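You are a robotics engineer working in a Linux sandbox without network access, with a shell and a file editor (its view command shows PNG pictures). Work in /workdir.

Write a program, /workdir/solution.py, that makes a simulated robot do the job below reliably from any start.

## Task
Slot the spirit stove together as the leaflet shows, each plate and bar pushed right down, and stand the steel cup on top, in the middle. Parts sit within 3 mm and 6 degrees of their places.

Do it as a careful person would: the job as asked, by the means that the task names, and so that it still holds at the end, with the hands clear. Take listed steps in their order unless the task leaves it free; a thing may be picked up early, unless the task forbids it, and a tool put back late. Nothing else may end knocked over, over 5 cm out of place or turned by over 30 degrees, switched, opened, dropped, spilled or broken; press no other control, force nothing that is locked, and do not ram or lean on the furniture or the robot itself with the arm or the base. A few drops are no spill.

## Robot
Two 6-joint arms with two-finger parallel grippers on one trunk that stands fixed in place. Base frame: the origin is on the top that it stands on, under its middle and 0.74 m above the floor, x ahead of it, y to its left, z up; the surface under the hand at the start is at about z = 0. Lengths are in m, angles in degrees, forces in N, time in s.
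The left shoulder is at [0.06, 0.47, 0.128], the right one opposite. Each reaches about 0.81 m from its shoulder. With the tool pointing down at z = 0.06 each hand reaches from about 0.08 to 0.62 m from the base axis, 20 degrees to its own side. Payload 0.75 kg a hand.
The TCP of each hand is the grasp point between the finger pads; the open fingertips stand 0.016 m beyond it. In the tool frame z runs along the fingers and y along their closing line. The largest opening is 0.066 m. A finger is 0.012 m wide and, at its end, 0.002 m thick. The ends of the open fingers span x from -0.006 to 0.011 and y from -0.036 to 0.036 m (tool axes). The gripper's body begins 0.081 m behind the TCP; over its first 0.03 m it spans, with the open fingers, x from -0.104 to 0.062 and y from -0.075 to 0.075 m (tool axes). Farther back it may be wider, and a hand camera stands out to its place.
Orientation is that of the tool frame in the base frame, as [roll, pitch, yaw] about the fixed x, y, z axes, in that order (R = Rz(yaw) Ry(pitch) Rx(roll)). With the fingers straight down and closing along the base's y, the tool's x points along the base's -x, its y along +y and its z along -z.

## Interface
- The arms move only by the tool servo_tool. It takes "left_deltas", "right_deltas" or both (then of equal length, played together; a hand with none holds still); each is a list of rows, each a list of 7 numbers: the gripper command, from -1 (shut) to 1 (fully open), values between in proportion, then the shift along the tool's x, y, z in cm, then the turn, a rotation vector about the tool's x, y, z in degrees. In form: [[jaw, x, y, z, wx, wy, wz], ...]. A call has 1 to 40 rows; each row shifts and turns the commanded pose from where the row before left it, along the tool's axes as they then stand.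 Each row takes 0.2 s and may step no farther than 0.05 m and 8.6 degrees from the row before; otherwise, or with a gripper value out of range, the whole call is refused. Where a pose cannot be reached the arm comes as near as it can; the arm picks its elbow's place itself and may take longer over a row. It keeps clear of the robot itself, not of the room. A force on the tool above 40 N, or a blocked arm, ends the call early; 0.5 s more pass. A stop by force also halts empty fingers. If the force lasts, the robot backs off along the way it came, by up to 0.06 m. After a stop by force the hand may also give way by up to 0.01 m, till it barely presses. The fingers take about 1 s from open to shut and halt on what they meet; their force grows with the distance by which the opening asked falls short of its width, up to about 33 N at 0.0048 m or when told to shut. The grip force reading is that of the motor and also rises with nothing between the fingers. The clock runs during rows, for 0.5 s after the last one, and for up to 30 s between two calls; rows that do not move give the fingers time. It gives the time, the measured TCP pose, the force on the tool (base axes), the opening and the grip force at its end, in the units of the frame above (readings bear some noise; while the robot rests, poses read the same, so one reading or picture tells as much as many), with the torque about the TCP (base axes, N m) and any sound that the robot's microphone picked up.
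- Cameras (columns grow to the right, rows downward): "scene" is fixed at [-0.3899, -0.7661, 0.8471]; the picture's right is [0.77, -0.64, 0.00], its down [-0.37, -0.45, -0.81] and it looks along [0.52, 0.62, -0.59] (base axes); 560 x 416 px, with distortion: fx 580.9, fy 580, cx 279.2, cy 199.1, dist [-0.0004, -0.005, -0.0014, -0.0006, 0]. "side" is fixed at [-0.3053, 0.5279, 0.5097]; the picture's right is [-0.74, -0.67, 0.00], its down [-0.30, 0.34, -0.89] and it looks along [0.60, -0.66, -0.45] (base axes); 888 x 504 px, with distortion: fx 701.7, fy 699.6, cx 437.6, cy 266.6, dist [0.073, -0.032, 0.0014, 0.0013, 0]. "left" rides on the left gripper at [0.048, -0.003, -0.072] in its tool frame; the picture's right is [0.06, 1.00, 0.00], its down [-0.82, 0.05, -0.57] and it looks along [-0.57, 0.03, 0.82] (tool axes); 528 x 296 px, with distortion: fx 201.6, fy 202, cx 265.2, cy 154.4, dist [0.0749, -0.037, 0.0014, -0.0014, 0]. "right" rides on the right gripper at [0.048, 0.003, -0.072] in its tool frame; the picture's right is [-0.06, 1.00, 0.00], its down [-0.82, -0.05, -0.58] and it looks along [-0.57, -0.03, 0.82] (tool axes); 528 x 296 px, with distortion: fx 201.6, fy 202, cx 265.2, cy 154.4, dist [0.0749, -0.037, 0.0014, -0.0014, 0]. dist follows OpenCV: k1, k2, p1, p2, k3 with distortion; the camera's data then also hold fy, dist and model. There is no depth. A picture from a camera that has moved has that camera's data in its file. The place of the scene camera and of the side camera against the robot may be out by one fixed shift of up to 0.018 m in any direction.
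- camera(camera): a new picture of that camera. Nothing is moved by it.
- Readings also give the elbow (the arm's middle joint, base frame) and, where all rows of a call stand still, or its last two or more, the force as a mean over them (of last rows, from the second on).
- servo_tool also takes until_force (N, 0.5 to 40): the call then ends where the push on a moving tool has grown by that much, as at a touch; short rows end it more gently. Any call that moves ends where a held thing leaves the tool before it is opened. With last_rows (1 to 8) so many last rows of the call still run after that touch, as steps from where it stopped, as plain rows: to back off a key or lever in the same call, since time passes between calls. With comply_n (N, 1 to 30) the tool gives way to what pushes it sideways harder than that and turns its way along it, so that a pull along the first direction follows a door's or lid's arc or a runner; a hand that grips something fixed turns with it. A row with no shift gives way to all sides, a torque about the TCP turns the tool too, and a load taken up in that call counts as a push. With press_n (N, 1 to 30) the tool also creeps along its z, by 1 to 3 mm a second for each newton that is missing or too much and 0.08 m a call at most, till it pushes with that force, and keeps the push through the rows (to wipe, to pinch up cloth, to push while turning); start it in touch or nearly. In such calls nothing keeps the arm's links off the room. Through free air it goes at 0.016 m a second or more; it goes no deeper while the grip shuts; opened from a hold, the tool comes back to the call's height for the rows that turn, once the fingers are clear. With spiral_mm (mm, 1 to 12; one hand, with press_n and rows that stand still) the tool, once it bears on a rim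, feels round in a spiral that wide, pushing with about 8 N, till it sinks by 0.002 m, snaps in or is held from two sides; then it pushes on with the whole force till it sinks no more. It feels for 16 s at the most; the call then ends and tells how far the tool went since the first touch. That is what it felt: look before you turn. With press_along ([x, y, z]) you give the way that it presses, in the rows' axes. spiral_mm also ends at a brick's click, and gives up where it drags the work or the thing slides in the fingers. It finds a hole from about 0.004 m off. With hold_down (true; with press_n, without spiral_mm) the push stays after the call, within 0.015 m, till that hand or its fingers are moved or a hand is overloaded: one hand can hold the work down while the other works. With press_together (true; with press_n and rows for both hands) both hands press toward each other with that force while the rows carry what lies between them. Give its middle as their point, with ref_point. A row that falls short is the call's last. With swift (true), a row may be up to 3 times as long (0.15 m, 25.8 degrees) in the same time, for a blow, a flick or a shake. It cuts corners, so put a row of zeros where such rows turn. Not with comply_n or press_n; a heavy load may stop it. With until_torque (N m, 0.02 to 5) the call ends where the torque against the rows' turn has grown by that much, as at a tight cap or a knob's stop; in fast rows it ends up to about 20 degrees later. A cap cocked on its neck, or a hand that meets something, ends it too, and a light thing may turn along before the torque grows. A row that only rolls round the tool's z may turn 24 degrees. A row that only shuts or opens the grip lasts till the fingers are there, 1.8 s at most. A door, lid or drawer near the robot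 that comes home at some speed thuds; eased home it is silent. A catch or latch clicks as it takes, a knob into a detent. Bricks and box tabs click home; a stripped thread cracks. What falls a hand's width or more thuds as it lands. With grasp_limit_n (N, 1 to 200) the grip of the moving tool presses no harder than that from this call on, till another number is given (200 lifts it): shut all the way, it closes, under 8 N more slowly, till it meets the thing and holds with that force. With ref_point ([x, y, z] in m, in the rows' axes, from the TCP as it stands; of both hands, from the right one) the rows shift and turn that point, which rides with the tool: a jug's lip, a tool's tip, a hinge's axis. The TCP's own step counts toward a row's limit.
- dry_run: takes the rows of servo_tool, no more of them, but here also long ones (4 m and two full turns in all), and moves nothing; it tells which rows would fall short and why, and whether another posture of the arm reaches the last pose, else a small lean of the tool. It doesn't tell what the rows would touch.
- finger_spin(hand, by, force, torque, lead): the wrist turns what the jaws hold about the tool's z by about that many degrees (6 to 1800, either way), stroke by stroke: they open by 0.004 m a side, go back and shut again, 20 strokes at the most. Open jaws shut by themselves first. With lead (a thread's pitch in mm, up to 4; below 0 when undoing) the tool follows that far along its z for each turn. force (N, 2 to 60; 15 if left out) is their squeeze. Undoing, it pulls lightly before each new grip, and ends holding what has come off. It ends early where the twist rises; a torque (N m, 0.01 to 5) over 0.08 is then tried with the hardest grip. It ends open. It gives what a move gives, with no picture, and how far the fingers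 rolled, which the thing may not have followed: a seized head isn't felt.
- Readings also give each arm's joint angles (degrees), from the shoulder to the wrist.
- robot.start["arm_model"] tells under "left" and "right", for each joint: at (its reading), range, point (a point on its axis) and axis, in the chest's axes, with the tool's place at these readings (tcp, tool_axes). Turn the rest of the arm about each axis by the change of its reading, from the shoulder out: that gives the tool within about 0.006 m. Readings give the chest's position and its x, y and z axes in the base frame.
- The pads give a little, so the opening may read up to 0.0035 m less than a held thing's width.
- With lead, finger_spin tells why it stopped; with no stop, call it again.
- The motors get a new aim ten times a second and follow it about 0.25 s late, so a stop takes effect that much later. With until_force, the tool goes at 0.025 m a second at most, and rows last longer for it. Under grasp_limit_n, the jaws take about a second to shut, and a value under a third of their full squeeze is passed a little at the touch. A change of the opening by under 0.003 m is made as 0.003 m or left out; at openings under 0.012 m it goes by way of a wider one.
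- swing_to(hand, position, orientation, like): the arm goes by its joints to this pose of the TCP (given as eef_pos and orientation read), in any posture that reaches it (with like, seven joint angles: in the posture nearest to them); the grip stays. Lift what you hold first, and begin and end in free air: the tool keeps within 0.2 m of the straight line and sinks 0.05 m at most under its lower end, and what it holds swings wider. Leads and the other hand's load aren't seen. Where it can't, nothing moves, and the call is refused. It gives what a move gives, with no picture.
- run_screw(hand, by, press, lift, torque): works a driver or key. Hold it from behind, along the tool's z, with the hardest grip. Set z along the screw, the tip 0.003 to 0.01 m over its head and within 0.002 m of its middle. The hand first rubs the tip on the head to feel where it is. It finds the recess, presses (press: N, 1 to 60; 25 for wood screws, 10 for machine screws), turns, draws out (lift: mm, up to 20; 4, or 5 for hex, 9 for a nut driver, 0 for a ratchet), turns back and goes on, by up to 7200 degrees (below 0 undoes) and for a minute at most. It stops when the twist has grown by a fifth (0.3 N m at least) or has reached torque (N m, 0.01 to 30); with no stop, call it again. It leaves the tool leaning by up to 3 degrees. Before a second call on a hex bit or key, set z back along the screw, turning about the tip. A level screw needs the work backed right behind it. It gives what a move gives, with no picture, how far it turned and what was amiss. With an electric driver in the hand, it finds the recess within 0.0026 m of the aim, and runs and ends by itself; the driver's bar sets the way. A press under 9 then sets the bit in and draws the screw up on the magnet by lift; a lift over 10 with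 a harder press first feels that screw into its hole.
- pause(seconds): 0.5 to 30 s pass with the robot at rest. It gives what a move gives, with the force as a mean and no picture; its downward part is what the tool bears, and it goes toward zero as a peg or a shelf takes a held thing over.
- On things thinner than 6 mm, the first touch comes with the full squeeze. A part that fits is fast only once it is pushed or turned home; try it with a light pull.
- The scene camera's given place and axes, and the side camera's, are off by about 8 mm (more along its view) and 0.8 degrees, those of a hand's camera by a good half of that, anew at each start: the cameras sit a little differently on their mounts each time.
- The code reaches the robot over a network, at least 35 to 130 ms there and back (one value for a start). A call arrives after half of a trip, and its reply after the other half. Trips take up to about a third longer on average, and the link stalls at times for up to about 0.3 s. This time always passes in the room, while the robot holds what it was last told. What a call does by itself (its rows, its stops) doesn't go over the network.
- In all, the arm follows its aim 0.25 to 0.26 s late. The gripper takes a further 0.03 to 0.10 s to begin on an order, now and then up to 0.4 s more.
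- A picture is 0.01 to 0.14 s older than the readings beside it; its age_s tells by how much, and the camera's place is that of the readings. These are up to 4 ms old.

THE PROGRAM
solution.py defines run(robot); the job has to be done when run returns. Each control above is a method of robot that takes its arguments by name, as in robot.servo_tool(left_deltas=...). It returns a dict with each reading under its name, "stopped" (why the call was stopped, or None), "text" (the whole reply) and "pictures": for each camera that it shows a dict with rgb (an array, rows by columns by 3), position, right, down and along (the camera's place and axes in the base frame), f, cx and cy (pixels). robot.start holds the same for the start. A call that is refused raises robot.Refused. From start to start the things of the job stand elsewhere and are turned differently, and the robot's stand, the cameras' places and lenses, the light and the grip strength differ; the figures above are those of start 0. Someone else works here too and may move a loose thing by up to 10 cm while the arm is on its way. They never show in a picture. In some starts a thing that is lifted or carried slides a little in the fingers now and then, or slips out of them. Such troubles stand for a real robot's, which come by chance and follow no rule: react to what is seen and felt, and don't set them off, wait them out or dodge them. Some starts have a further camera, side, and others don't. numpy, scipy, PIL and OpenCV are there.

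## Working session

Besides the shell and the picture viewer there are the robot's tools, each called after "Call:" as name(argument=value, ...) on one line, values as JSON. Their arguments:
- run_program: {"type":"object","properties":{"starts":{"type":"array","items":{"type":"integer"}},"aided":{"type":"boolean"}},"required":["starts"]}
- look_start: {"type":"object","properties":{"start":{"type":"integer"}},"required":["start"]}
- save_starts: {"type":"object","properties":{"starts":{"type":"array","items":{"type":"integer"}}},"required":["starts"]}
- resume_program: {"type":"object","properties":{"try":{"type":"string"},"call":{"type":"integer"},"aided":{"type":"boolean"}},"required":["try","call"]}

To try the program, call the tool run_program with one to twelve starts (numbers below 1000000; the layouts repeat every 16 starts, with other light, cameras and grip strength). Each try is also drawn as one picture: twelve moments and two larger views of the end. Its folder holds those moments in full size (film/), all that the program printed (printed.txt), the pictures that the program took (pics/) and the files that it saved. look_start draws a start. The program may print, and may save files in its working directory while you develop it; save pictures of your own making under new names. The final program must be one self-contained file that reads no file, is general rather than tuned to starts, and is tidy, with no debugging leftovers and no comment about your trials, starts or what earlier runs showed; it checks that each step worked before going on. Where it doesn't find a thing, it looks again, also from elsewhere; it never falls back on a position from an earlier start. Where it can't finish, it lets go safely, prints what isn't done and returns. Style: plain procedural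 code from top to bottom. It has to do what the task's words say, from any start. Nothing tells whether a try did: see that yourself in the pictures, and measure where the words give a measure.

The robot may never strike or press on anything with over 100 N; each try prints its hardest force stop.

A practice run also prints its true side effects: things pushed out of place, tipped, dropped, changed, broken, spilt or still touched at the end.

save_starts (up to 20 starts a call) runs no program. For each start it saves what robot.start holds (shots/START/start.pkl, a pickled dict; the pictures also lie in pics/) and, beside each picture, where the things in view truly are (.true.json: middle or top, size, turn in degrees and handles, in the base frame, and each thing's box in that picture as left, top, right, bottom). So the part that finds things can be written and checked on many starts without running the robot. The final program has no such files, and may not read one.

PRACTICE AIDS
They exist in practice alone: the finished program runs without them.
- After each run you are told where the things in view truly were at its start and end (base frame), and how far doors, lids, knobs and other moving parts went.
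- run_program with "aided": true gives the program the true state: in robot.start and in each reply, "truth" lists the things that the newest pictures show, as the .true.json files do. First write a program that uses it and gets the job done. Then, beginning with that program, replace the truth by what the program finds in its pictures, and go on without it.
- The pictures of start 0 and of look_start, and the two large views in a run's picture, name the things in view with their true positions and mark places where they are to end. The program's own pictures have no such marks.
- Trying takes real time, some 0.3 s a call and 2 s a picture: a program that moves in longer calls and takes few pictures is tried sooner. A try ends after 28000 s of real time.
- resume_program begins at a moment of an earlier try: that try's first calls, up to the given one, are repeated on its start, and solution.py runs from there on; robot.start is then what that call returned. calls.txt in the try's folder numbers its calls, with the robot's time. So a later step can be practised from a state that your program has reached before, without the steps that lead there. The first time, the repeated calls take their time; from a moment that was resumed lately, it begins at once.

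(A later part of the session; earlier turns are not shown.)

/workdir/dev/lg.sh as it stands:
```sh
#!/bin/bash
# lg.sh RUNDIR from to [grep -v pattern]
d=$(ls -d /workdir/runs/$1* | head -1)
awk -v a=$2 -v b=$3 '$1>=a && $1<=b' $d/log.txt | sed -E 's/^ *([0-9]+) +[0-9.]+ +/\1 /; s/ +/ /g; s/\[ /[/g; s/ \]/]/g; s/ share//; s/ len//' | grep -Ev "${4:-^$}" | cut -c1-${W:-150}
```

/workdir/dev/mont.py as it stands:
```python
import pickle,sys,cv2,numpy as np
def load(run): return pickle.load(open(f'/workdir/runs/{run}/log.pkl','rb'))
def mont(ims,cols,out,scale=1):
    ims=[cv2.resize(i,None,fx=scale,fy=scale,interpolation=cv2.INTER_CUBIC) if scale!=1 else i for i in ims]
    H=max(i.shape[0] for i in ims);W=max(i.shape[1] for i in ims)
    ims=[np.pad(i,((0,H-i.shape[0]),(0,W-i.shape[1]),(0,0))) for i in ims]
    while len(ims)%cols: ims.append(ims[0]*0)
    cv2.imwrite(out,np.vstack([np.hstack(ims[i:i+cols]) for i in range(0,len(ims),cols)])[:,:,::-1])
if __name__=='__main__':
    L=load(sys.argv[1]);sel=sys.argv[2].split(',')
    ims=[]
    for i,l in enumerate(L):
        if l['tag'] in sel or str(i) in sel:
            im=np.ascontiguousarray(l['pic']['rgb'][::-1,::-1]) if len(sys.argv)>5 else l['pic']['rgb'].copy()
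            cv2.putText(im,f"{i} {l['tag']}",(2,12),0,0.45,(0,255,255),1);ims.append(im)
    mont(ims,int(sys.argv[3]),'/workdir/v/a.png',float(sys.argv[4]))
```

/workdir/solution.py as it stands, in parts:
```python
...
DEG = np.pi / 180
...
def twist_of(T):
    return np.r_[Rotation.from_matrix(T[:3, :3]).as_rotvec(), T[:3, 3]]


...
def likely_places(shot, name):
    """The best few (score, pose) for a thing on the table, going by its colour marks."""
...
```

```bash
cd /workdir && export OMP_NUM_THREADS=1 OPENBLAS_NUM_THREADS=1; N=4 python3 dev/replay.py runs/016_start3 20 "second rack"; dev/lg.sh 016_start3 1 20 'xxx' | cut -c1-140 | head -30; for s in 0 2 11; do echo == $s; dev/lg.sh 016_start$s 43 900 'nudge|steer|TRUE|travel|plan|go_and|jaws' | awk '/offset|detect|set_down|take/ || ($NF>25 && /chi/)' | cut -c1-110; done
```

```text
4 overlays
1 travel right q [10. -32. 108. 0. 95. 0.] at [271.5 -431.7 291.] err [1. 1.3 1.7]
2 travel left q [-61.4 -14.9 92.3 -5.5 105.4 -62.7] at [171.2 229.1 296.9] err [1.2 -0.9 -3.1]
5 travel left q [-48.8 -6.3 83.4 0. 102.9 -48.8] at [267.8 230.2 301.1] err [-2.2 0.2 1.1]
8 travel left q [-42.8 0.4 75.9 4.1 99.3 -42.] at [338.8 229.5 297.4] err [-1.2 -0.5 -2.6]
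11 travel left q [-10. -32. 108. 0. 95. 0.] at [270. 433.2 291.8] err [-0.5 0.4 2.5]
12 travel right q [67.7 -1.1 77.7 5.8 105.6 69.2] at [169.7 -151.7 295.] err [-0.3 -1.7 -5.]
15 travel right q [56.7 6.7 67.8 -0. 105.6 56.7] at [269.1 -148.5 300.1] err [-0.9 1.5 0.1]
18 travel right q [51. 13.2 59. -4.8 104. 49.7] at [339.5 -150.4 300.] err [-0.5 -0.4 0.]
20 fit left/pan 0.62 2628 tw [-2.4 -1.5 0.3 -0.6 -0.6 -1.7] chi 1
20 fit left/pan 0.30 2303 tw [2.4 3.7 -5.9 9.5 -3. -3.9] chi 3
20 fit right/pan 0.22 2261 tw [-3.8 3. 8.4 24.4 34.2 -48.5] chi 4
20 fit left/pan 0.32 2608 tw [-1.3 -0.9 0.4 -1.3 8.3 -0.5] chi 0
20 detect pan True [202.3 214.5 174.3]
20 fit left/first rack 0.77 2205 tw [-0.3 -0.3 1.1 1.4 -1.8 3.9] chi 3
20 fit left/first rack 0.58 2372 tw [-0.5 -0.5 1. -8.6 -1.7 4.1] chi 3
20 fit left/first rack 0.61 1842 tw [-0.3 -0.4 -4.9 2.9 0.5 3.9] chi 3
20 fit left/first rack 0.26 2178 tw [0.4 -0.3 -6.6 -0.1 4.6 3.3] chi 2
20 detect first rack True [280.1 433.6 7.]
20 fit left/second rack 0.16 1985 tw [0.1 0.1 8.2 7.8 9.3 -0.6] chi 0
20 fit right/second rack 0.23 2713 tw [1.3 3. 3.1 10.2 6.8 -14.5] chi 2
20 fit left/second rack 0.18 2187 tw [0.1 -0. -8.8 -2.1 6.3 -0.6] chi 0
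20 fit right/second rack 0.27 2276 tw [0.7 4.9 -5.1 1.8 -10. 2.3] chi 5
20 detect second rack False 
20 fit left/burner 0.67 483 tw [0.1 -0.1 -0. 1.6 4.1 -0.1] chi 0
20 fit left/burner 0.73 636 tw [0.2 -0.1 -0. 1.3 1.4 -0.4] chi 0
20 fit left/burner 0.70 388 tw [0. -0.1 0. 2.3 -0.1 0.5] chi 0
20 fit right/burner 0.26 515 tw [0.7 1.7 0. 0.3 -14.1 -18.4] chi 2
20 detect burner True [362.4 306.8 -0.1]
20 fit left/flame ring 0.85 203 tw [0. -0. 0. 0.8 -0.2 -0.] chi 0
20 fit left/flame ring 0.85 254 tw [-0. 0. -0. -0.1 0. -0.] chi 0
== 0
56 > set_down left burner pan
81 offset burner [1.7 -0.6 0.2]
87 > take flame ring
93 fit left/flame ring 0.14 761 tw [-0. -0. 0.3 -2.6 3. 0.2] chi 99
93 > take flame ring
96 fit left/flame ring 0.13 638 tw [0. -0. -0. -2.4 0.9 0.1] chi 26
96 fit left/flame ring 0.15 644 tw [-0. -0. -0.3 -5.7 7. 0.1] chi 348
96 detect flame ring True [408.3 135. -0.1]
96 > take flame ring
113 > set_down left flame ring pan
128 fit left/flame ring 0.63 757 tw [-0.2 1.9 0. -0.9 -0.1 1.8] chi 39
139 offset flame ring [1.4 -0.9 -0.8]
145 > take first side plate
159 > set_down left first side plate pan
172 fit right/first side plate 0.77 632 tw [0. -0.3 -0.4 -16.8 0.2 0.1] chi 2184
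186 offset first side plate [2.3 3.2 5.6]
192 > take second side plate
206 > set_down right second side plate pan
231 offset second side plate [3.6 15.9 17.4]
265 offset second side plate [2.8 0.2 0.6]
271 > take vent plate
285 > set_down left vent plate pan
291 fit right/vent plate 0.71 532 tw [0. -0.7 1. -11.2 2. 2.7] chi 122
328 offset vent plate [4.7 -2. 4.1]
334 > take door plate
349 > set_down right door plate pan
385 offset door plate [2.1 26.3 27.2]
422 offset door plate [4. 29.1 37.1]
468 offset door plate [3.2 1.6 2.]
474 > take long bar
481 fit left/first rack 0.66 4029 tw [0.3 -0.2 -0.1 -7.9 0.5 -0.2] chi 260
489 > set_down left long bar pan
499 fit right/long bar 0.75 170 tw [0.5 -0.9 0.8 -3.6 0.5 1.3] chi 40
520 offset long bar [1.6 0.5 2.3]
526 > take short bar
541 > set_down right short bar pan
575 offset short bar [1.8 -0.6 0.5]
581 > take cup
598 > set_down right cup pan
620 offset cup [1.5 0.7 1.9]
== 2
56 > set_down left burner pan
80 offset burner [1.2 -0.1 0.1]
86 > take flame ring
103 > set_down left flame ring pan
128 offset flame ring [1.4 -0.3 0.2]
134 > take first side plate
151 > set_down left first side plate pan
179 offset first side plate [0.5 -0.1 0.3]
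185 > take second side plate
199 > set_down right second side plate pan
231 offset second side plate [2.3 -0.3 -0.2]
237 > take vent plate
251 > set_down left vent plate pan
292 offset vent plate [2. -0.9 1.6]
298 > take door plate
312 > set_down right door plate pan
355 offset door plate [2.5 -1.6 0.7]
361 > take long bar
375 > set_down left long bar pan
405 offset long bar [1.5 -1.5 1.3]
411 > take short bar
425 > set_down right short bar pan
466 offset short bar [2.9 -1.1 1.7]
472 > take cup
486 > set_down right cup pan
507 offset cup [0.9 0.5 1.]
== 11
59 > set_down left burner pan
84 offset burner [1.3 -0.8 0.5]
90 > take flame ring
105 > set_down right flame ring pan
131 offset flame ring [2.4 -0.3 0.2]
137 > take first side plate
151 > set_down left first side plate pan
183 offset first side plate [1.6 -1.4 0.6]
189 > take second side plate
206 > set_down right second side plate pan
214 fit right/pan 0.58 3444 tw [0.7 -0.1 0.2 0.9 -1.1 0.9] chi 30
237 offset second side plate [2. -1.5 0.7]
243 > take vent plate
257 > set_down left vent plate pan
299 offset vent plate [1.4 -0.9 1.]
305 > take door plate
319 > set_down right door plate pan
362 offset door plate [2.8 -1.9 1.9]
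368 > take long bar
383 > set_down left long bar pan
413 offset long bar [1.3 -1.9 2.]
419 > take short bar
434 > set_down right short bar pan
444 fit left/short bar 0.73 294 tw [-0.9 3.6 -0.4 -0.5 -0.3 -1.7] chi 68
467 offset short bar [1.6 -0.4 0.5]
473 > take cup
488 > set_down right cup pan
511 offset cup [0.7 0.4 0.6]
```

View /workdir/v/a.png

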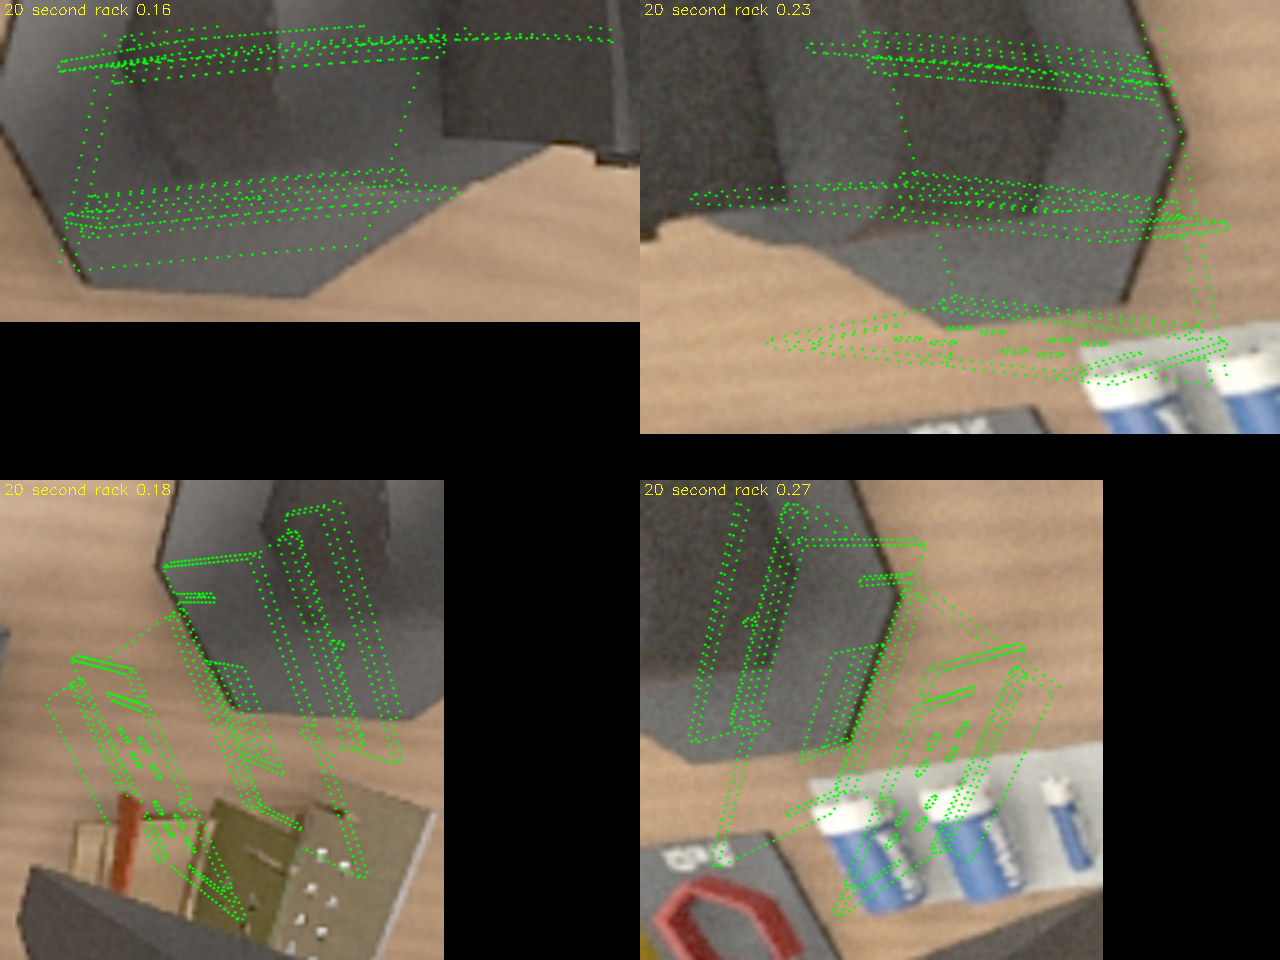

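```bash
cd /workdir && export OMP_NUM_THREADS=1 OPENBLAS_NUM_THREADS=1; cat dev/mont.py | head -20; ls runs/016_start3/pics | head -20; cat > dev/rp.py <<'E'
# helper: replay a run with the CURRENT src up to call N (stops by End); gives G (globals)
import sys,os,pickle,glob,numpy as np,cv2,io,contextlib
sys.path.insert(0,'/workdir/dev')
from mont import mont
class End(BaseException): pass
def load(run,own=True):
    d=sorted(glob.glob('/workdir/runs/%s*'%run))[0]
    start,rec=pickle.load(open(d+'/rec.pkl','rb'))
    G={'__name__':'sol'}
    exec(compile(open(d+'/solution.py' if own else '/workdir/solution.py').read(),'solution.py','exec'),G)
    return G,start,rec
def play(G,start,rec,upto,echo=False):
    class R:
        def __init__(s): s.start=start;s.i=0;s.Refused=KeyError
        def __getattr__(s,n):
            def f(**k):
                if s.i>=len(rec) or s.i>=upto: raise End()
                m,kk,o=rec[s.i];s.i+=1
                if m!=n: sys.stderr.write('DIVERGED %d %s %s\n'%(s.i,m,n));raise End()
                return o
            return f
    G['_CUR'].update(echo=True)
    G['SHOTS']=[];ms=G['make_shot']
    def make_shot(*a):
        s=ms(*a);s['call']=len(G['_REC']);G['SHOTS'].append(s);return s
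    G['make_shot']=make_shot
    with contextlib.redirect_stdout(sys.stdout if echo else io.StringIO()):
        try: G['run'](R())
        except End: pass
    return G
E
cat > /tmp/a.py <<'E'
import sys;sys.path.insert(0,'/workdir/dev')
from rp import *
G,start,rec=load('016_start3');play(G,start,rec,20);globals().update(G)
for s in SHOTS[2:]:
    print(s['hand'],[(round(sc,2),T[:2,3],round(twist_of(T)[2]/DEG)) for sc,T in likely_places(s,'second rack')])
mont([s['rgb'] for s in SHOTS[2:]],3,'/workdir/v/a.png')
E
python3 /tmp/a.py
```

```text
import pickle,sys,cv2,numpy as np
def load(run): return pickle.load(open(f'/workdir/runs/{run}/log.pkl','rb'))
def mont(ims,cols,out,scale=1):
    ims=[cv2.resize(i,None,fx=scale,fy=scale,interpolation=cv2.INTER_CUBIC) if scale!=1 else i for i in ims]
    H=max(i.shape[0] for i in ims);W=max(i.shape[1] for i in ims)
    ims=[np.pad(i,((0,H-i.shape[0]),(0,W-i.shape[1]),(0,0))) for i in ims]
    while len(ims)%cols: ims.append(ims[0]*0)
    cv2.imwrite(out,np.vstack([np.hstack(ims[i:i+cols]) for i in range(0,len(ims),cols)])[:,:,::-1])
if __name__=='__main__':
    L=load(sys.argv[1]);sel=sys.argv[2].split(',')
    ims=[]
    for i,l in enumerate(L):
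        if l['tag'] in sel or str(i) in sel:
            im=np.ascontiguousarray(l['pic']['rgb'][::-1,::-1]) if len(sys.argv)>5 else l['pic']['rgb'].copy()
            cv2.putText(im,f"{i} {l['tag']}",(2,12),0,0.45,(0,255,255),1);ims.append(im)
    mont(ims,int(sys.argv[3]),'/workdir/v/a.png',float(sys.argv[4]))
000_left.json
000_left.png
000_right.json
000_right.png
000_scene.json
000_scene.png
000_side.json
000_side.png
005_left.json
005_left.png
008_left.json
008_left.png
012_left.json
012_left.png
017_right.json
017_right.png
020_right.json
020_right.png
024_right.json
024_right.png
left [(np.float64(0.59), array([186., 213.]), 132), (np.float64(0.58), array([ 96., 450.]), 90), (np.float64(0.57), array([162., 417.]), -132)]
left [(np.float64(0.52), array([570.,  93.]), -30), (np.float64(0.47), array([543., 102.]), -12), (np.float64(0.46), array([273., 486.]), -174)]
left [(np.float64(0.4), array([471., 132.]), 0), (np.float64(0.4), array([576., 168.]), -96), (np.float64(0.39), array([495., 204.]), 72)]
right [(np.float64(0.58), array([ 129., -408.]), -102), (np.float64(0.56), array([ 153., -363.]), -36), (np.float64(0.55), array([  99., -432.]), 24)]
right [(np.float64(0.43), array([ 288., -342.]), -60), (np.float64(0.41), array([ 237., -465.]), 42), (np.float64(0.39), array([ 246., -405.]), 6)]
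right [(np.float64(0.46), array([450.,  93.]), 78), (np.float64(0.44), array([441., 141.]), -174), (np.float64(0.42), array([468., 174.]), -102)]
```

View /workdir/v/a.png

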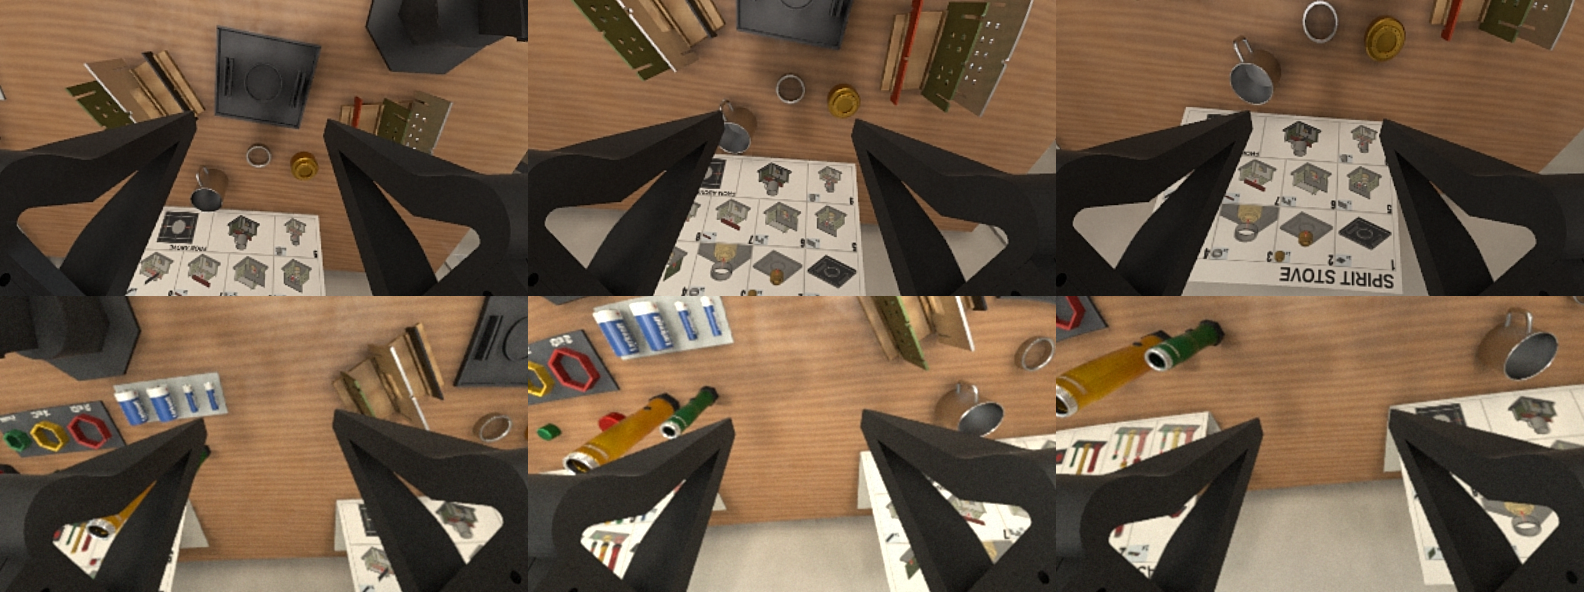

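```bash
cd /workdir && dev/lg.sh 016_start0 157 192 'travel|go_and|plan |/pan' | grep -v 'TRUE plate rest' | awk '$1<=173 || $1>=183' | cut -c1-105; echo ......; dev/lg.sh 016_start0 218 236 'travel|go_and|plan |/pan' | cut -c1-105; echo .....;  dev/lg.sh 016_start0 347 385 'travel|go_and|plan |/pan' | awk '$1<=366 || $1>=376' | cut -c1-105
```

```text
157 TRUE side plate [193. 219. 52.] P [-120. 173.4] yaw -15.0 tilt 0 [14. 90.]
157 TRUE vent plate [206. 267. 50.] P [-123.3 223.] yaw -15.0 tilt 0 [12. 88.]
157 TRUE long pot bar [181. 170. 25.] P [-115.4 123.1] yaw -15.0 tilt 0 [12. 38.]
157 steer left z 88.0 err [-0.1 0. -3.2] rot [0.3 0.2 -0.1] Fz -10.1 w 2.0
158 TRUE side plate [193. 220. 64.] P [-120.3 174.3] yaw -15.0 tilt 1 [26. 103.]
158 TRUE long pot bar [181. 171. 25.] P [-115.7 124.1] yaw -15.0 tilt 0 [12. 38.]
158 steer left z 97.0 err [-0.3 0.8 -0.1] rot [0.6 0.3 0.1] Fz -10.0 w 2.0
159 TRUE side plate [194. 218. 104.] P [-118.7 172.8] yaw -15.0 tilt 0 [66. 142.]
159 steer left z 138.0 err [0.5 -0.1 -1.] rot [-0.2 -0.1 -0.1] Fz -9.0 w 2.0
159 > set_down left first side plate pan
160 TRUE side plate [255. 79. 110.] P [-15.8 61.2] yaw -19.0 tilt 1 [71. 149.]
161 TRUE side plate [255. 78. 92.] P [-15.5 60.2] yaw -19.0 tilt 0 [54. 131.]
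161 steer left z 120.8 err [0.6 -0.8 3.9] rot [-0.2 -0.1 0.] Fz 4.7 w 2.0
162 TRUE side plate [254. 78. 91.] P [-16.4 59.9] yaw -19.0 tilt 0 [52. 129.]
163 TRUE side plate [254. 78. 90.] P [-16.4 59.9] yaw -19.0 tilt 0 [52. 129.]
164 fit right/first side plate 0.45 683 tw [0.6 0.1 -0.1 -4.9 -0.2 1.1] chi 24
164 fit right/first side plate 0.44 679 tw [-0.4 -0. -0. -1.2 0.7 0.3] chi 3
167 TRUE side plate [255. 77. 80.] P [-15.1 59.3] yaw -19.0 tilt 0 [41. 118.]
167 nudge left [0.2 -1.1 -13.9] got [1.1 -1.3 -10.3] rot [-0.1 -0.2 -0.] z 112.3 Fz 5.6 w 2.0
168 TRUE side plate [255. 77. 79.] P [-15.1 59.3] yaw -19.0 tilt 0 [41. 117.]
169 fit right/first side plate 0.44 666 tw [0.1 0.3 0.1 -0.4 0. 0.1] chi 1
170 TRUE side plate [254. 77. 70.] P [-16.1 59.] yaw -19.0 tilt 0 [32. 108.]
170 nudge left [-1.1 0.5 -8.6] got [-0.7 0.3 -8.5] rot [0. -0. 0.3] z 102.9 Fz 5.2 w 2.0
171 TRUE side plate [254. 77. 70.] P [-16.1 59.] yaw -19.0 tilt 1 [31. 108.]
172 fit right/first side plate 0.41 655 tw [0.1 0.4 0.5 -0.6 0.5 -0.2] chi 2
172 fit right/first side plate 0.77 632 tw [0. -0.3 -0.4 -16.8 0.2 0.1] chi 2184
172 fit right/first side plate 0.40 656 tw [0. 0. 0.1 -0.1 0.3 -0.1] chi 0
173 TRUE side plate [254. 78. 69.] P [-16.4 59.9] yaw -19.0 tilt 1 [31. 108.]
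183 TRUE side plate [270. 70. 49.] P [1.3 57.6] yaw -19.0 tilt 4 [8. 89.]
183 nudge left [0. -0. -3.] got [-0.2 -0.3 -0.1] rot [-0.1 -0.1 0.] z 81.2 Fz 20.7 w 2.4
184 TRUE side plate [270. 71. 49.] P [1. 58.5] yaw -19.0 tilt 3 [8. 89.]
184 nudge left [0. 0. 8.5] got [0.1 0.4 -0.] rot [0. 0. 0.1] z 81.2 Fz 6.1 w 2.0
186 fit right/first side plate 0.75 544 tw [1.8 -1.7 -0.2 1.9 1.4 -0.1] chi 19
186 fit right/first side plate 0.70 548 tw [0.5 -0.8 -0.3 1.2 0.7 -0.6] chi 6
186 offset first side plate [2.3 3.2 5.6]
187 TRUE side plate [270. 72. 44.] P [0.7 59.5] yaw -19.0 tilt 1 [6. 82.]
187 jaws left 26 -> 26.2
188 TRUE side plate [270. 72. 44.] P [0.7 59.5] yaw -19.0 tilt 0 [6. 82.]
188 steer left z 87.2 err [-1.2 2.9 -6.1] rot [0.8 0.4 -0.] Fz -5.0 w 26.2
189 TRUE side plate [270. 73. 44.] P [0.4 60.4] yaw -19.0 tilt 0 [6. 82.]
189 steer left z 99.2 err [0.7 -0.2 -6.1] rot [0.7 0.4 -0.1] Fz -7.2 w 26.2
190 steer left z 141.2 err [-1. -0.6 -3.4] rot [-0. 0. 0.1] Fz -8.8 w 26.2
192 fit right/first side plate 0.71 629 tw [-0.2 -0.4 -1. 0.3 1.2 -0.6] chi 2
192 SET first side plate [-0.2 -0.3 -0.6 -0.1 0.2 0.]
192 > take second side plate
......
218 TRUE side plate [231. -43. 69.] P [1.2 -62.] yaw -18.0 tilt 0 [31. 107.]
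218 nudge right [-0.9 -1.2 -9.2] got [-1.2 -2.6 -9.6] rot [-0.2 0.1 0.1] z 102.8 Fz 5.2 w 2.4
219 TRUE side plate [231. -43. 68.] P [1.2 -62.] yaw -18.0 tilt 0 [30. 107.]
220 fit left/second side plate 0.65 568 tw [0.1 -0.6 0. 0.4 0.5 -0.1] chi 4
223 TRUE side plate [231. -43. 66.] P [1.2 -62.] yaw -18.0 tilt 0 [28. 104.]
223 nudge right [0.2 1.8 -3.6] got [0.2 0.2 -2.4] rot [-0.1 0. 0.] z 99.3 Fz 2.5 w 2.4
224 TRUE side plate [231. -42. 62.] P [0.9 -61.] yaw -18.0 tilt 0 [24. 100.]
224 nudge right [0. 0.7 -3.] got [0.3 1.1 -3.4] rot [-0.1 0. 0.] z 95.9 Fz 0.8 w 2.4
225 TRUE side plate [232. -40. 61.] P [1.2 -58.8] yaw -18.0 tilt 0 [23. 99.]
225 nudge right [-0.1 0.3 -3.] got [0.6 1.4 -1.2] rot [0.4 -0.1 0.] z 94.7 Fz 3.9 w 2.4
226 TRUE side plate [232. -39. 60.] P [0.9 -57.9] yaw -19.0 tilt 0 [22. 98.]
226 nudge right [-0.4 -0.5 -3.] got [0.3 0.8 -0.9] rot [0.2 -0.1 0.] z 93.8 Fz 10.2 w 2.4
227 TRUE side plate [232. -39. 60.] P [0.9 -57.9] yaw -19.0 tilt 1 [22. 98.]
227 nudge right [0. 0. -3.] got [0. 0.8 -0.1] rot [0.4 -0.1 0.] z 93.7 Fz 17.3 w 2.7
228 nudge right [0. 0. -3.] got [-0. 0.1 -0.1] rot [0.2 -0.2 0.] z 93.7 Fz 18.0 w 2.7
229 nudge right [0. 0. 6.8] got [-0.2 -0.6 -0.1] rot [-0.3 0.2 -0.] z 93.5 Fz 4.8 w 2.7
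231 fit left/second side plate 0.65 557 tw [-0.1 -0.1 -0. 0.5 -0.6 0.4] chi 3
231 offset second side plate [3.6 15.9 17.4]
232 TRUE side plate [229. -43. 60.] P [-0.6 -62.6] yaw -19.0 tilt 1 [21. 99.]
232 steer right z 98.9 err [-1.9 -1.4 -5.1] rot [-0.6 0.3 0.2] Fz -2.9 w 2.7
233 TRUE side plate [231. -44. 95.] P [1.6 -62.9] yaw -19.0 tilt 2 [57. 134.]
233 steer right z 141.0 err [0.2 -1.4 -11.8] rot [-1.9 0.8 -0.1] Fz -10.2 w 2.4
234 TRUE side plate [233. -40. 90.] P [2.2 -58.5] yaw -19.0 tilt 1 [51. 128.]
234 steer right z 121.0 err [2.2 1.3 2.3] rot [0.3 -0.3 -0.2] Fz 2.0 w 2.4
236 fit left/second side plate 0.65 603 tw [0. -0. 0.5 -0.1 -0.2 -0.5] chi 4
.....
347 TRUE door plate [212. -239. 52.] P [47.1 -253.5] yaw 6.0 tilt 0 [13. 90.]
347 TRUE short pot bar [209. -189. 25.] P [28. -207.2] yaw 6.0 tilt 0 [12. 38.]
347 TRUE plate rest [215. -239. 11.] P [49.9 -252.5] yaw -84.0 tilt 0 [0. 21.]
347 steer right z 89.4 err [-2.6 -2.7 -3.7] rot [-0.6 0.6 -0.2] Fz -10.0 w 2.4
348 TRUE door plate [216. -236. 63.] P [49.9 -249.3] yaw 7.0 tilt 0 [25. 101.]
348 steer right z 98.4 err [1. 0.8 -1.2] rot [-0.2 0.2 0.2] Fz -9.7 w 2.4
349 TRUE door plate [215. -238. 105.] P [49.6 -251.6] yaw 6.0 tilt 1 [66. 144.]
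349 steer right z 139.4 err [-0.1 -1.1 -0.1] rot [-0.1 -0.2 -0.4] Fz -9.3 w 2.4
349 > set_down right door plate pan
350 TRUE door plate [215. -236. 107.] P [49. -249.7] yaw 6.0 tilt 1 [68. 146.]
351 TRUE door plate [293. -1. 168.] P [46.2 -2.1] yaw 71.0 tilt 0 [130. 207.]
352 TRUE door plate [298. 1. 151.] P [50.3 1.4] yaw 71.0 tilt 0 [112. 189.]
352 steer right z 182.4 err [1.7 1.8 2.1] rot [0. 0.1 0.] Fz 6.5 w 2.4
353 TRUE door plate [298. 0. 149.] P [50.6 0.5] yaw 71.0 tilt 0 [111. 187.]
355 fit left/door plate 0.65 488 tw [-0.8 -0.4 0.3 -0.7 -0.4 -0.3] chi 1
356 TRUE door plate [298. 0. 148.] P [50.6 0.5] yaw 71.0 tilt 0 [110. 187.]
358 TRUE door plate [299. -1. 136.] P [51.9 -0.1] yaw 71.0 tilt 0 [98. 174.]
358 nudge right [-1.2 -0.9 -11.9] got [0.2 -0.6 -12.2] rot [-0.1 0. 0.3] z 169.9 Fz 5.8 w 2.4
359 TRUE door plate [299. -1. 135.] P [51.9 -0.1] yaw 71.0 tilt 0 [97. 174.]
360 fit left/door plate 0.63 475 tw [0.3 0.3 0.5 -0.8 -0.4 1.1] chi 8
361 TRUE door plate [299. 0. 131.] P [51.5 0.8] yaw 71.0 tilt 0 [93. 169.]
361 nudge right [-1.3 0.6 -5.5] got [0.4 0.7 -4.2] rot [0.3 -0.2 -0.] z 165.4 Fz 4.7 w 2.4
363 fit left/door plate 0.65 474 tw [0.1 0.1 0.1 0.3 0.1 0.3] chi 0
364 TRUE door plate [299. 0. 130.] P [51.5 0.8] yaw 71.0 tilt 0 [92. 168.]
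366 TRUE door plate [299. 0. 125.] P [51.5 0.8] yaw 71.0 tilt 0 [87. 163.]
366 nudge right [-1.9 -0.1 -5.5] got [-0.3 -0.2 -5.5] rot [-0.1 0. -0.] z 158.7 Fz 5.7 w 2.4
376 TRUE door plate [296. 0. 82.] P [48.7 -0.2] yaw 72.0 tilt 0 [44. 121.]
376 nudge right [0.6 0.2 -3.] got [0.2 0.4 -2.4] rot [-0.1 0. 0.] z 116.1 Fz 5.8 w 2.4
377 TRUE side plate [270. 73. 44.] P [0.4 60.4] yaw -20.0 tilt 1 [6. 82.]
377 TRUE door plate [297. 0. 81.] P [49.6 0.2] yaw 72.0 tilt 0 [42. 119.]
377 nudge right [0.6 0.1 -3.] got [0.6 0.7 -1.5] rot [0.2 0. 0.] z 114.5 Fz 6.0 w 2.4
378 TRUE side plate [230. -40. 44.] P [-0.7 -59.5] yaw -19.0 tilt 2 [6. 82.]
378 TRUE door plate [297. 1. 80.] P [49.3 1.1] yaw 72.0 tilt 0 [41. 118.]
378 nudge right [0.3 -0.3 -3.] got [0.3 0.3 -1.1] rot [0. -0. -0.1] z 113.4 Fz 7.2 w 2.4
379 TRUE side plate [231. -40. 44.] P [0.3 -59.1] yaw -19.0 tilt 1 [6. 82.]
379 TRUE door plate [298. 0. 79.] P [50.6 0.5] yaw 72.0 tilt 1 [40. 118.]
379 nudge right [0.2 -0.4 -3.] got [0.7 -0.3 -0.7] rot [0.2 -0.1 0.] z 112.7 Fz 16.1 w 2.4
380 TRUE side plate [269. 73. 44.] P [-0.6 60.1] yaw -19.0 tilt 1 [6. 82.]
380 TRUE vent plate [203. 32. 44.] P [-49.6 -0.2] yaw -109.0 tilt 0 [6. 82.]
380 nudge right [0. 0. -3.] got [-0.1 -0.3 -0.2] rot [0.2 -0.1 0.] z 112.5 Fz 18.7 w 2.4
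381 TRUE flame ring [250. 15. 44.] P [0.3 -0.9] yaw -170.0 tilt 0 [36. 52.]
381 nudge right [0. 0. -3.] got [0.1 -0. -0.1] rot [0.1 -0. 0.] z 112.4 Fz 20.2 w 2.4
382 nudge right [0. 0. -3.] got [-0. 0. -0.1] rot [0.2 -0.2 0.] z 112.4 Fz 22.3 w 2.4
383 TRUE side plate [269. 73. 44.] P [-0.6 60.1] yaw -19.0 tilt 0 [6. 82.]
383 TRUE door plate [297. -1. 78.] P [50. -0.8] yaw 72.0 tilt 1 [38. 118.]
383 nudge right [0. 0. 7.7] got [0.1 -1. -0.4] rot [-0.3 0.2 -0.] z 111.9 Fz 3.2 w 2.4
384 TRUE door plate [297. -1. 71.] P [50. -0.8] yaw 72.0 tilt 1 [32. 109.]
385 fit left/door plate 0.60 311 tw [-0.2 0. -0. 0.2 0.2 0.2] chi 0
385 offset door plate [2.1 26.3 27.2]
```

```bash
cd /workdir && dev/lg.sh 016_start0 403 468 'travel|go_and|plan |/pan|flame|burner' | awk '($1>=411 && $1<=422) || $1>=446' | cut -c1-100; dev/lg.sh 016_start0 1 160 'xxx' | grep -E 'first rack|settled' | cut -c1-120 | awk '$1<=20 || $1>=42' | tail -32
```

```text
411 TRUE door plate [297. -1. 85.] P [50. -0.8] yaw 72.0 tilt 3 [44. 126.]
411 nudge right [-0.1 -0.5 -3.] got [-0.4 -1. -3.7] rot [-0.1 0. 0.] z 119.0 Fz 4.8 w 2.4
412 TRUE side plate [232. -40. 44.] P [1.2 -58.8] yaw -19.0 tilt 1 [6. 82.]
412 TRUE door plate [297. -1. 83.] P [50. -0.8] yaw 72.0 tilt 3 [41. 124.]
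412 nudge right [0.1 -0.1 -3.] got [-0.1 0.1 -2.6] rot [0.2 -0.1 0.1] z 116.4 Fz 6.0 w 2.4
413 TRUE door plate [297. -1. 81.] P [50. -0.8] yaw 72.0 tilt 3 [39. 122.]
413 nudge right [0.1 -0.2 -3.] got [0.1 -0.1 -1.8] rot [0.1 -0.1 0.1] z 114.6 Fz 5.0 w 2.4
414 TRUE door plate [297. -1. 78.] P [50. -0.8] yaw 72.0 tilt 3 [36. 119.]
414 nudge right [-0. -0.2 -3.] got [-0.1 -0.2 -3.] rot [0. 0. 0.] z 111.6 Fz 7.7 w 2.4
415 TRUE door plate [297. -1. 77.] P [50. -0.8] yaw 72.0 tilt 3 [36. 119.]
415 nudge right [0. -0.1 -3.] got [-0. 0.1 -0.2] rot [0.1 -0. 0.] z 111.5 Fz 14.3 w 2.4
416 nudge right [-0. 0. -3.] got [-0. -0.2 -0.2] rot [0.2 -0.1 -0.1] z 111.3 Fz 16.0 w 2.4
417 nudge right [0. 0. -3.] got [0.1 0.1 -0.1] rot [0.1 -0. 0.] z 111.2 Fz 19.4 w 2.4
418 nudge right [0. 0. -3.] got [-0. 0.1 -0.2] rot [0.2 -0.1 0.] z 111.0 Fz 20.2 w 2.4
419 nudge right [0. 0. -3.] got [0.1 -0. -0.1] rot [0.3 0. 0.2] z 110.8 Fz 22.8 w 2.4
420 nudge right [0. 0. 7.6] got [0.1 -0.2 0.] rot [0. -0. -0.1] z 110.9 Fz 8.3 w 2.4
422 TRUE side plate [269. 72. 44.] P [-0.3 59.1] yaw -19.0 tilt 1 [6. 82.]
422 fit left/door plate 0.60 328 tw [0. 0.9 -0.1 -1.1 -0.2 1.] chi 3
422 offset door plate [4. 29.1 37.1]
446 TRUE door plate [298. 0. 96.] P [50.6 0.5] yaw 72.0 tilt 3 [53. 138.]
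446 nudge right [0.1 0.4 -8.] got [0.3 0.7 -3.8] rot [0.3 -0.2 0.1] z 129.1 Fz 3.1 w 2.4
447 TRUE door plate [298. 0. 90.] P [50.6 0.5] yaw 72.0 tilt 4 [48. 133.]
447 nudge right [-0.2 -0. -8.] got [-0.4 0.4 -5.5] rot [0.3 -0.1 0.1] z 123.6 Fz 4.1 w 2.4
448 TRUE door plate [298. 0. 88.] P [50.6 0.5] yaw 72.0 tilt 4 [45. 130.]
448 nudge right [-0.1 -0.3 -3.] got [0.1 -0.3 -2.2] rot [0.1 -0. 0.] z 121.4 Fz 4.6 w 2.4
449 TRUE door plate [298. 1. 88.] P [50.3 1.4] yaw 72.0 tilt 4 [45. 131.]
449 nudge right [-0.1 -0.2 -3.] got [0.2 0.9 -0.2] rot [0.3 -0.1 0.1] z 121.2 Fz 4.9 w 2.4
450 TRUE door plate [298. 1. 86.] P [50.3 1.4] yaw 72.0 tilt 4 [43. 129.]
450 nudge right [-0.3 -0.7 -3.] got [0.2 0.3 -1.8] rot [0.1 -0. 0.] z 119.3 Fz 6.4 w 2.4
451 TRUE door plate [298. 0. 83.] P [50.6 0.5] yaw 72.0 tilt 1 [43. 123.]
451 nudge right [-0.4 -0.9 -3.] got [-0.5 -0.2 -2.8] rot [0.1 -0. -0.1] z 116.6 Fz 7.9 w 2.7
452 TRUE side plate [231. -42. 44.] P [0.9 -61.] yaw -20.0 tilt 1 [6. 82.]
452 TRUE door plate [297. -2. 77.] P [50.3 -1.7] yaw 72.0 tilt 1 [38. 116.]
452 nudge right [-0.2 -0.9 -3.] got [-0.5 -2.5 -5.6] rot [-0.4 0.1 0.] z 111.0 Fz 4.9 w 2.4
453 TRUE side plate [231. -41. 44.] P [0.6 -60.1] yaw -20.0 tilt 1 [6. 82.]
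453 nudge right [0.1 0.3 -3.] got [0.1 0.4 -0.6] rot [0.3 -0.1 0.1] z 110.4 Fz 3.9 w 2.4
454 TRUE door plate [297. -2. 75.] P [50.3 -1.7] yaw 72.0 tilt 1 [35. 114.]
454 nudge right [-0. 0. -3.] got [-0.2 -0.5 -2.4] rot [0. 0. 0.] z 108.0 Fz 3.8 w 2.4
455 TRUE side plate [232. -41. 44.] P [1.5 -59.8] yaw -19.0 tilt 0 [6. 82.]
455 TRUE door plate [298. -1. 67.] P [50.9 -0.4] yaw 72.0 tilt 1 [28. 107.]
455 nudge right [0.1 0.2 -8.] got [0.5 1.4 -6.9] rot [0.2 -0. -0.] z 101.1 Fz 4.5 w 2.4
456 TRUE door plate [297. -2. 59.] P [50.3 -1.7] yaw 72.0 tilt 1 [20. 99.]
456 nudge right [-0.2 -0.4 -8.] got [-0.6 -1.3 -8.5] rot [0. 0. 0.1] z 92.6 Fz 6.4 w 2.4
457 TRUE door plate [297. -2. 52.] P [50.3 -1.7] yaw 72.0 tilt 1 [13. 92.]
457 nudge right [0.1 0.1 -8.] got [0. 0.5 -6.8] rot [0.1 -0. 0.1] z 85.8 Fz 5.7 w 2.4
458 TRUE door plate [298. -1. 49.] P [50.9 -0.4] yaw 72.0 tilt 1 [9. 88.]
458 nudge right [0.1 -0.1 -3.] got [0.3 0.7 -3.5] rot [0. 0. 0.] z 82.3 Fz 6.4 w 2.4
459 TRUE door plate [297. -1. 47.] P [50. -0.8] yaw 72.0 tilt 1 [7. 86.]
459 nudge right [-0.1 -0.4 -3.] got [0.2 -0.2 -2.1] rot [-0. 0. 0.] z 80.2 Fz 5.1 w 2.4
460 TRUE door plate [298. -1. 45.] P [50.9 -0.4] yaw 72.0 tilt 1 [6. 84.]
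460 nudge right [-0.1 -0.3 -3.] got [-0.3 0.2 -1.7] rot [0.3 -0.1 0.] z 78.5 Fz 7.2 w 2.4
461 TRUE door plate [297. -1. 44.] P [50. -0.8] yaw 72.0 tilt 0 [6. 82.]
461 nudge right [-0. -0.6 -3.] got [0.2 -0. -0.9] rot [-0. 0. 0.] z 77.6 Fz 13.4 w 2.4
462 TRUE door plate [298. -1. 44.] P [50.9 -0.4] yaw 72.0 tilt 0 [6. 82.]
462 nudge right [0. 0. -3.] got [0.1 0.4 0.] rot [0.3 -0.1 0.] z 77.6 Fz 15.7 w 2.4
463 TRUE side plate [232. -41. 44.] P [1.5 -59.8] yaw -19.0 tilt 1 [6. 82.]
463 TRUE door plate [298. 0. 44.] P [50.6 0.5] yaw 72.0 tilt 0 [6. 82.]
463 nudge right [0. 0. -3.] got [0.1 1. -0.3] rot [0.4 -0.1 -0.1] z 77.3 Fz 17.9 w 2.4
464 nudge right [0. 0. -3.] got [0.1 -0. -0.1] rot [0.2 -0.1 0.1] z 77.2 Fz 19.2 w 2.4
465 nudge right [0. 0. -3.] got [0.1 0. 0.] rot [0.2 -0.2 -0.] z 77.2 Fz 21.1 w 2.4
466 nudge right [0. 0. 7.] got [0. 0. 0.] rot [0. 0. -0.] z 77.2 Fz 9.4 w 2.4
468 fit left/door plate 0.53 269 tw [-0.1 3.5 0.2 -2.5 -0.2 2.2] chi 18
468 fit left/door plate 0.43 282 tw [0. 0.1 0. -0.1 -0.1 0.1] chi 0
468 offset door plate [3.2 1.6 2.]
20 fit right/first rack 0.21 1645 tw [0.5 -0.1 0.7 0.7 -4. 1.2] chi 2
20 fit right/first rack 0.54 2113 tw [-0.4 0.3 -0.7 -0.4 1.4 5.6] chi 3
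20 fit right/first rack 0.64 1404 tw [0.2 -0.3 -4.6 -1.1 1.5 1.6] chi 1
20 fit left/first rack 0.54 2203 tw [4.4 -4. -2.8 6.3 4.8 -4.3] chi 8
20 detect first rack True [221.7 199.6 -16.6]
42 fit left/first rack 0.45 2820 tw [0. 0.3 0.3 -2.1 -5.1 -0.5] chi 19
42 fit left/first rack 0.45 2818 tw [-0. 0.4 0.3 -2. -5.1 -0.4] chi 18
42 fit left/first rack 0.43 2241 tw [0.1 -0.3 -0. 1.3 -2.7 -2.4] chi 5
42 fit left/first rack 0.47 2014 tw [-0.5 0.5 0. -1.2 -3.3 -4.2] chi 7
42 fit left/first rack 0.22 58 tw [0.1 0.1 -0. -0.5 -0.5 0.] chi 0
42 fit right/first rack 0.63 1404 tw [0.4 0.2 0.3 -0.9 1.1 0.1] chi 1
42 fit right/first rack 0.16 118 tw [-0. 0. 0.2 -4.5 -2.2 -1.1] chi 6
42 fit right/first rack 0.36 825 tw [0.8 0. 0. -1. 0.5 -0.] chi 5
42 fit right/first rack 0.47 1439 tw [0.3 -0.4 0.4 4.3 1.2 -0.5] chi 13
42 fit right/first rack 0.64 69 tw [0. 0. 0.1 -3.3 -2. -0.2] chi 2
42 fit left/first rack 0.45 2821 tw [0.3 0.2 0. -0.6 -0.6 -0.4] chi 3
42 settled [array([2.3, -0.6, 0.1, -6.5, 1.4, -0.3, 0. , 0. , -0.1, -0.8, -0.2, 0.]), array([1.6, 0.3, -0.3, -4.1, -1.2,
42 fit left/first rack 0.43 2258 tw [0.3 -0.1 0.1 2.5 1. -1.7] chi 3
42 fit left/first rack 0.47 2025 tw [-0.2 0.2 0.1 -0.1 -0.4 -3.7] chi 3
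42 fit left/first rack 0.22 59 tw [-0.1 0.1 0.1 -0.3 0.7 0.1] chi 1
42 fit right/first rack 0.63 1406 tw [0.5 0.3 0.3 -0.7 2. 0.7] chi 2
42 fit right/first rack 0.15 113 tw [-0. -0. 0.1 -3.7 -1.9 -1.] chi 5
42 fit right/first rack 0.36 826 tw [0.9 0.1 0.2 -1. 0.6 0.7] chi 4
42 fit right/first rack 0.47 1440 tw [0.3 -0.1 0.8 0. 0.6 0.3] chi 4
42 fit right/first rack 0.64 69 tw [0. 0.1 0.1 -3.3 -1.7 0.4] chi 2
42 fit left/first rack 0.45 2820 tw [0.3 0.4 -0. -0.6 0.2 0.4] chi 3
42 settled [array([2.4, -0.6, -0. , -6.4, 1.5, -0.2, 0. , 0. , -0.1, -0.5, -0.3, 0.]), array([1.6, 0.5, -0. , -4.1, -1.3
148 fit left/first rack 0.60 3539 tw [0.2 0.1 0.1 0.8 0.2 0.5] chi 2
151 fit left/first rack 0.66 3658 tw [0.2 0. 0.1 0.8 0.6 0.6] chi 7
```

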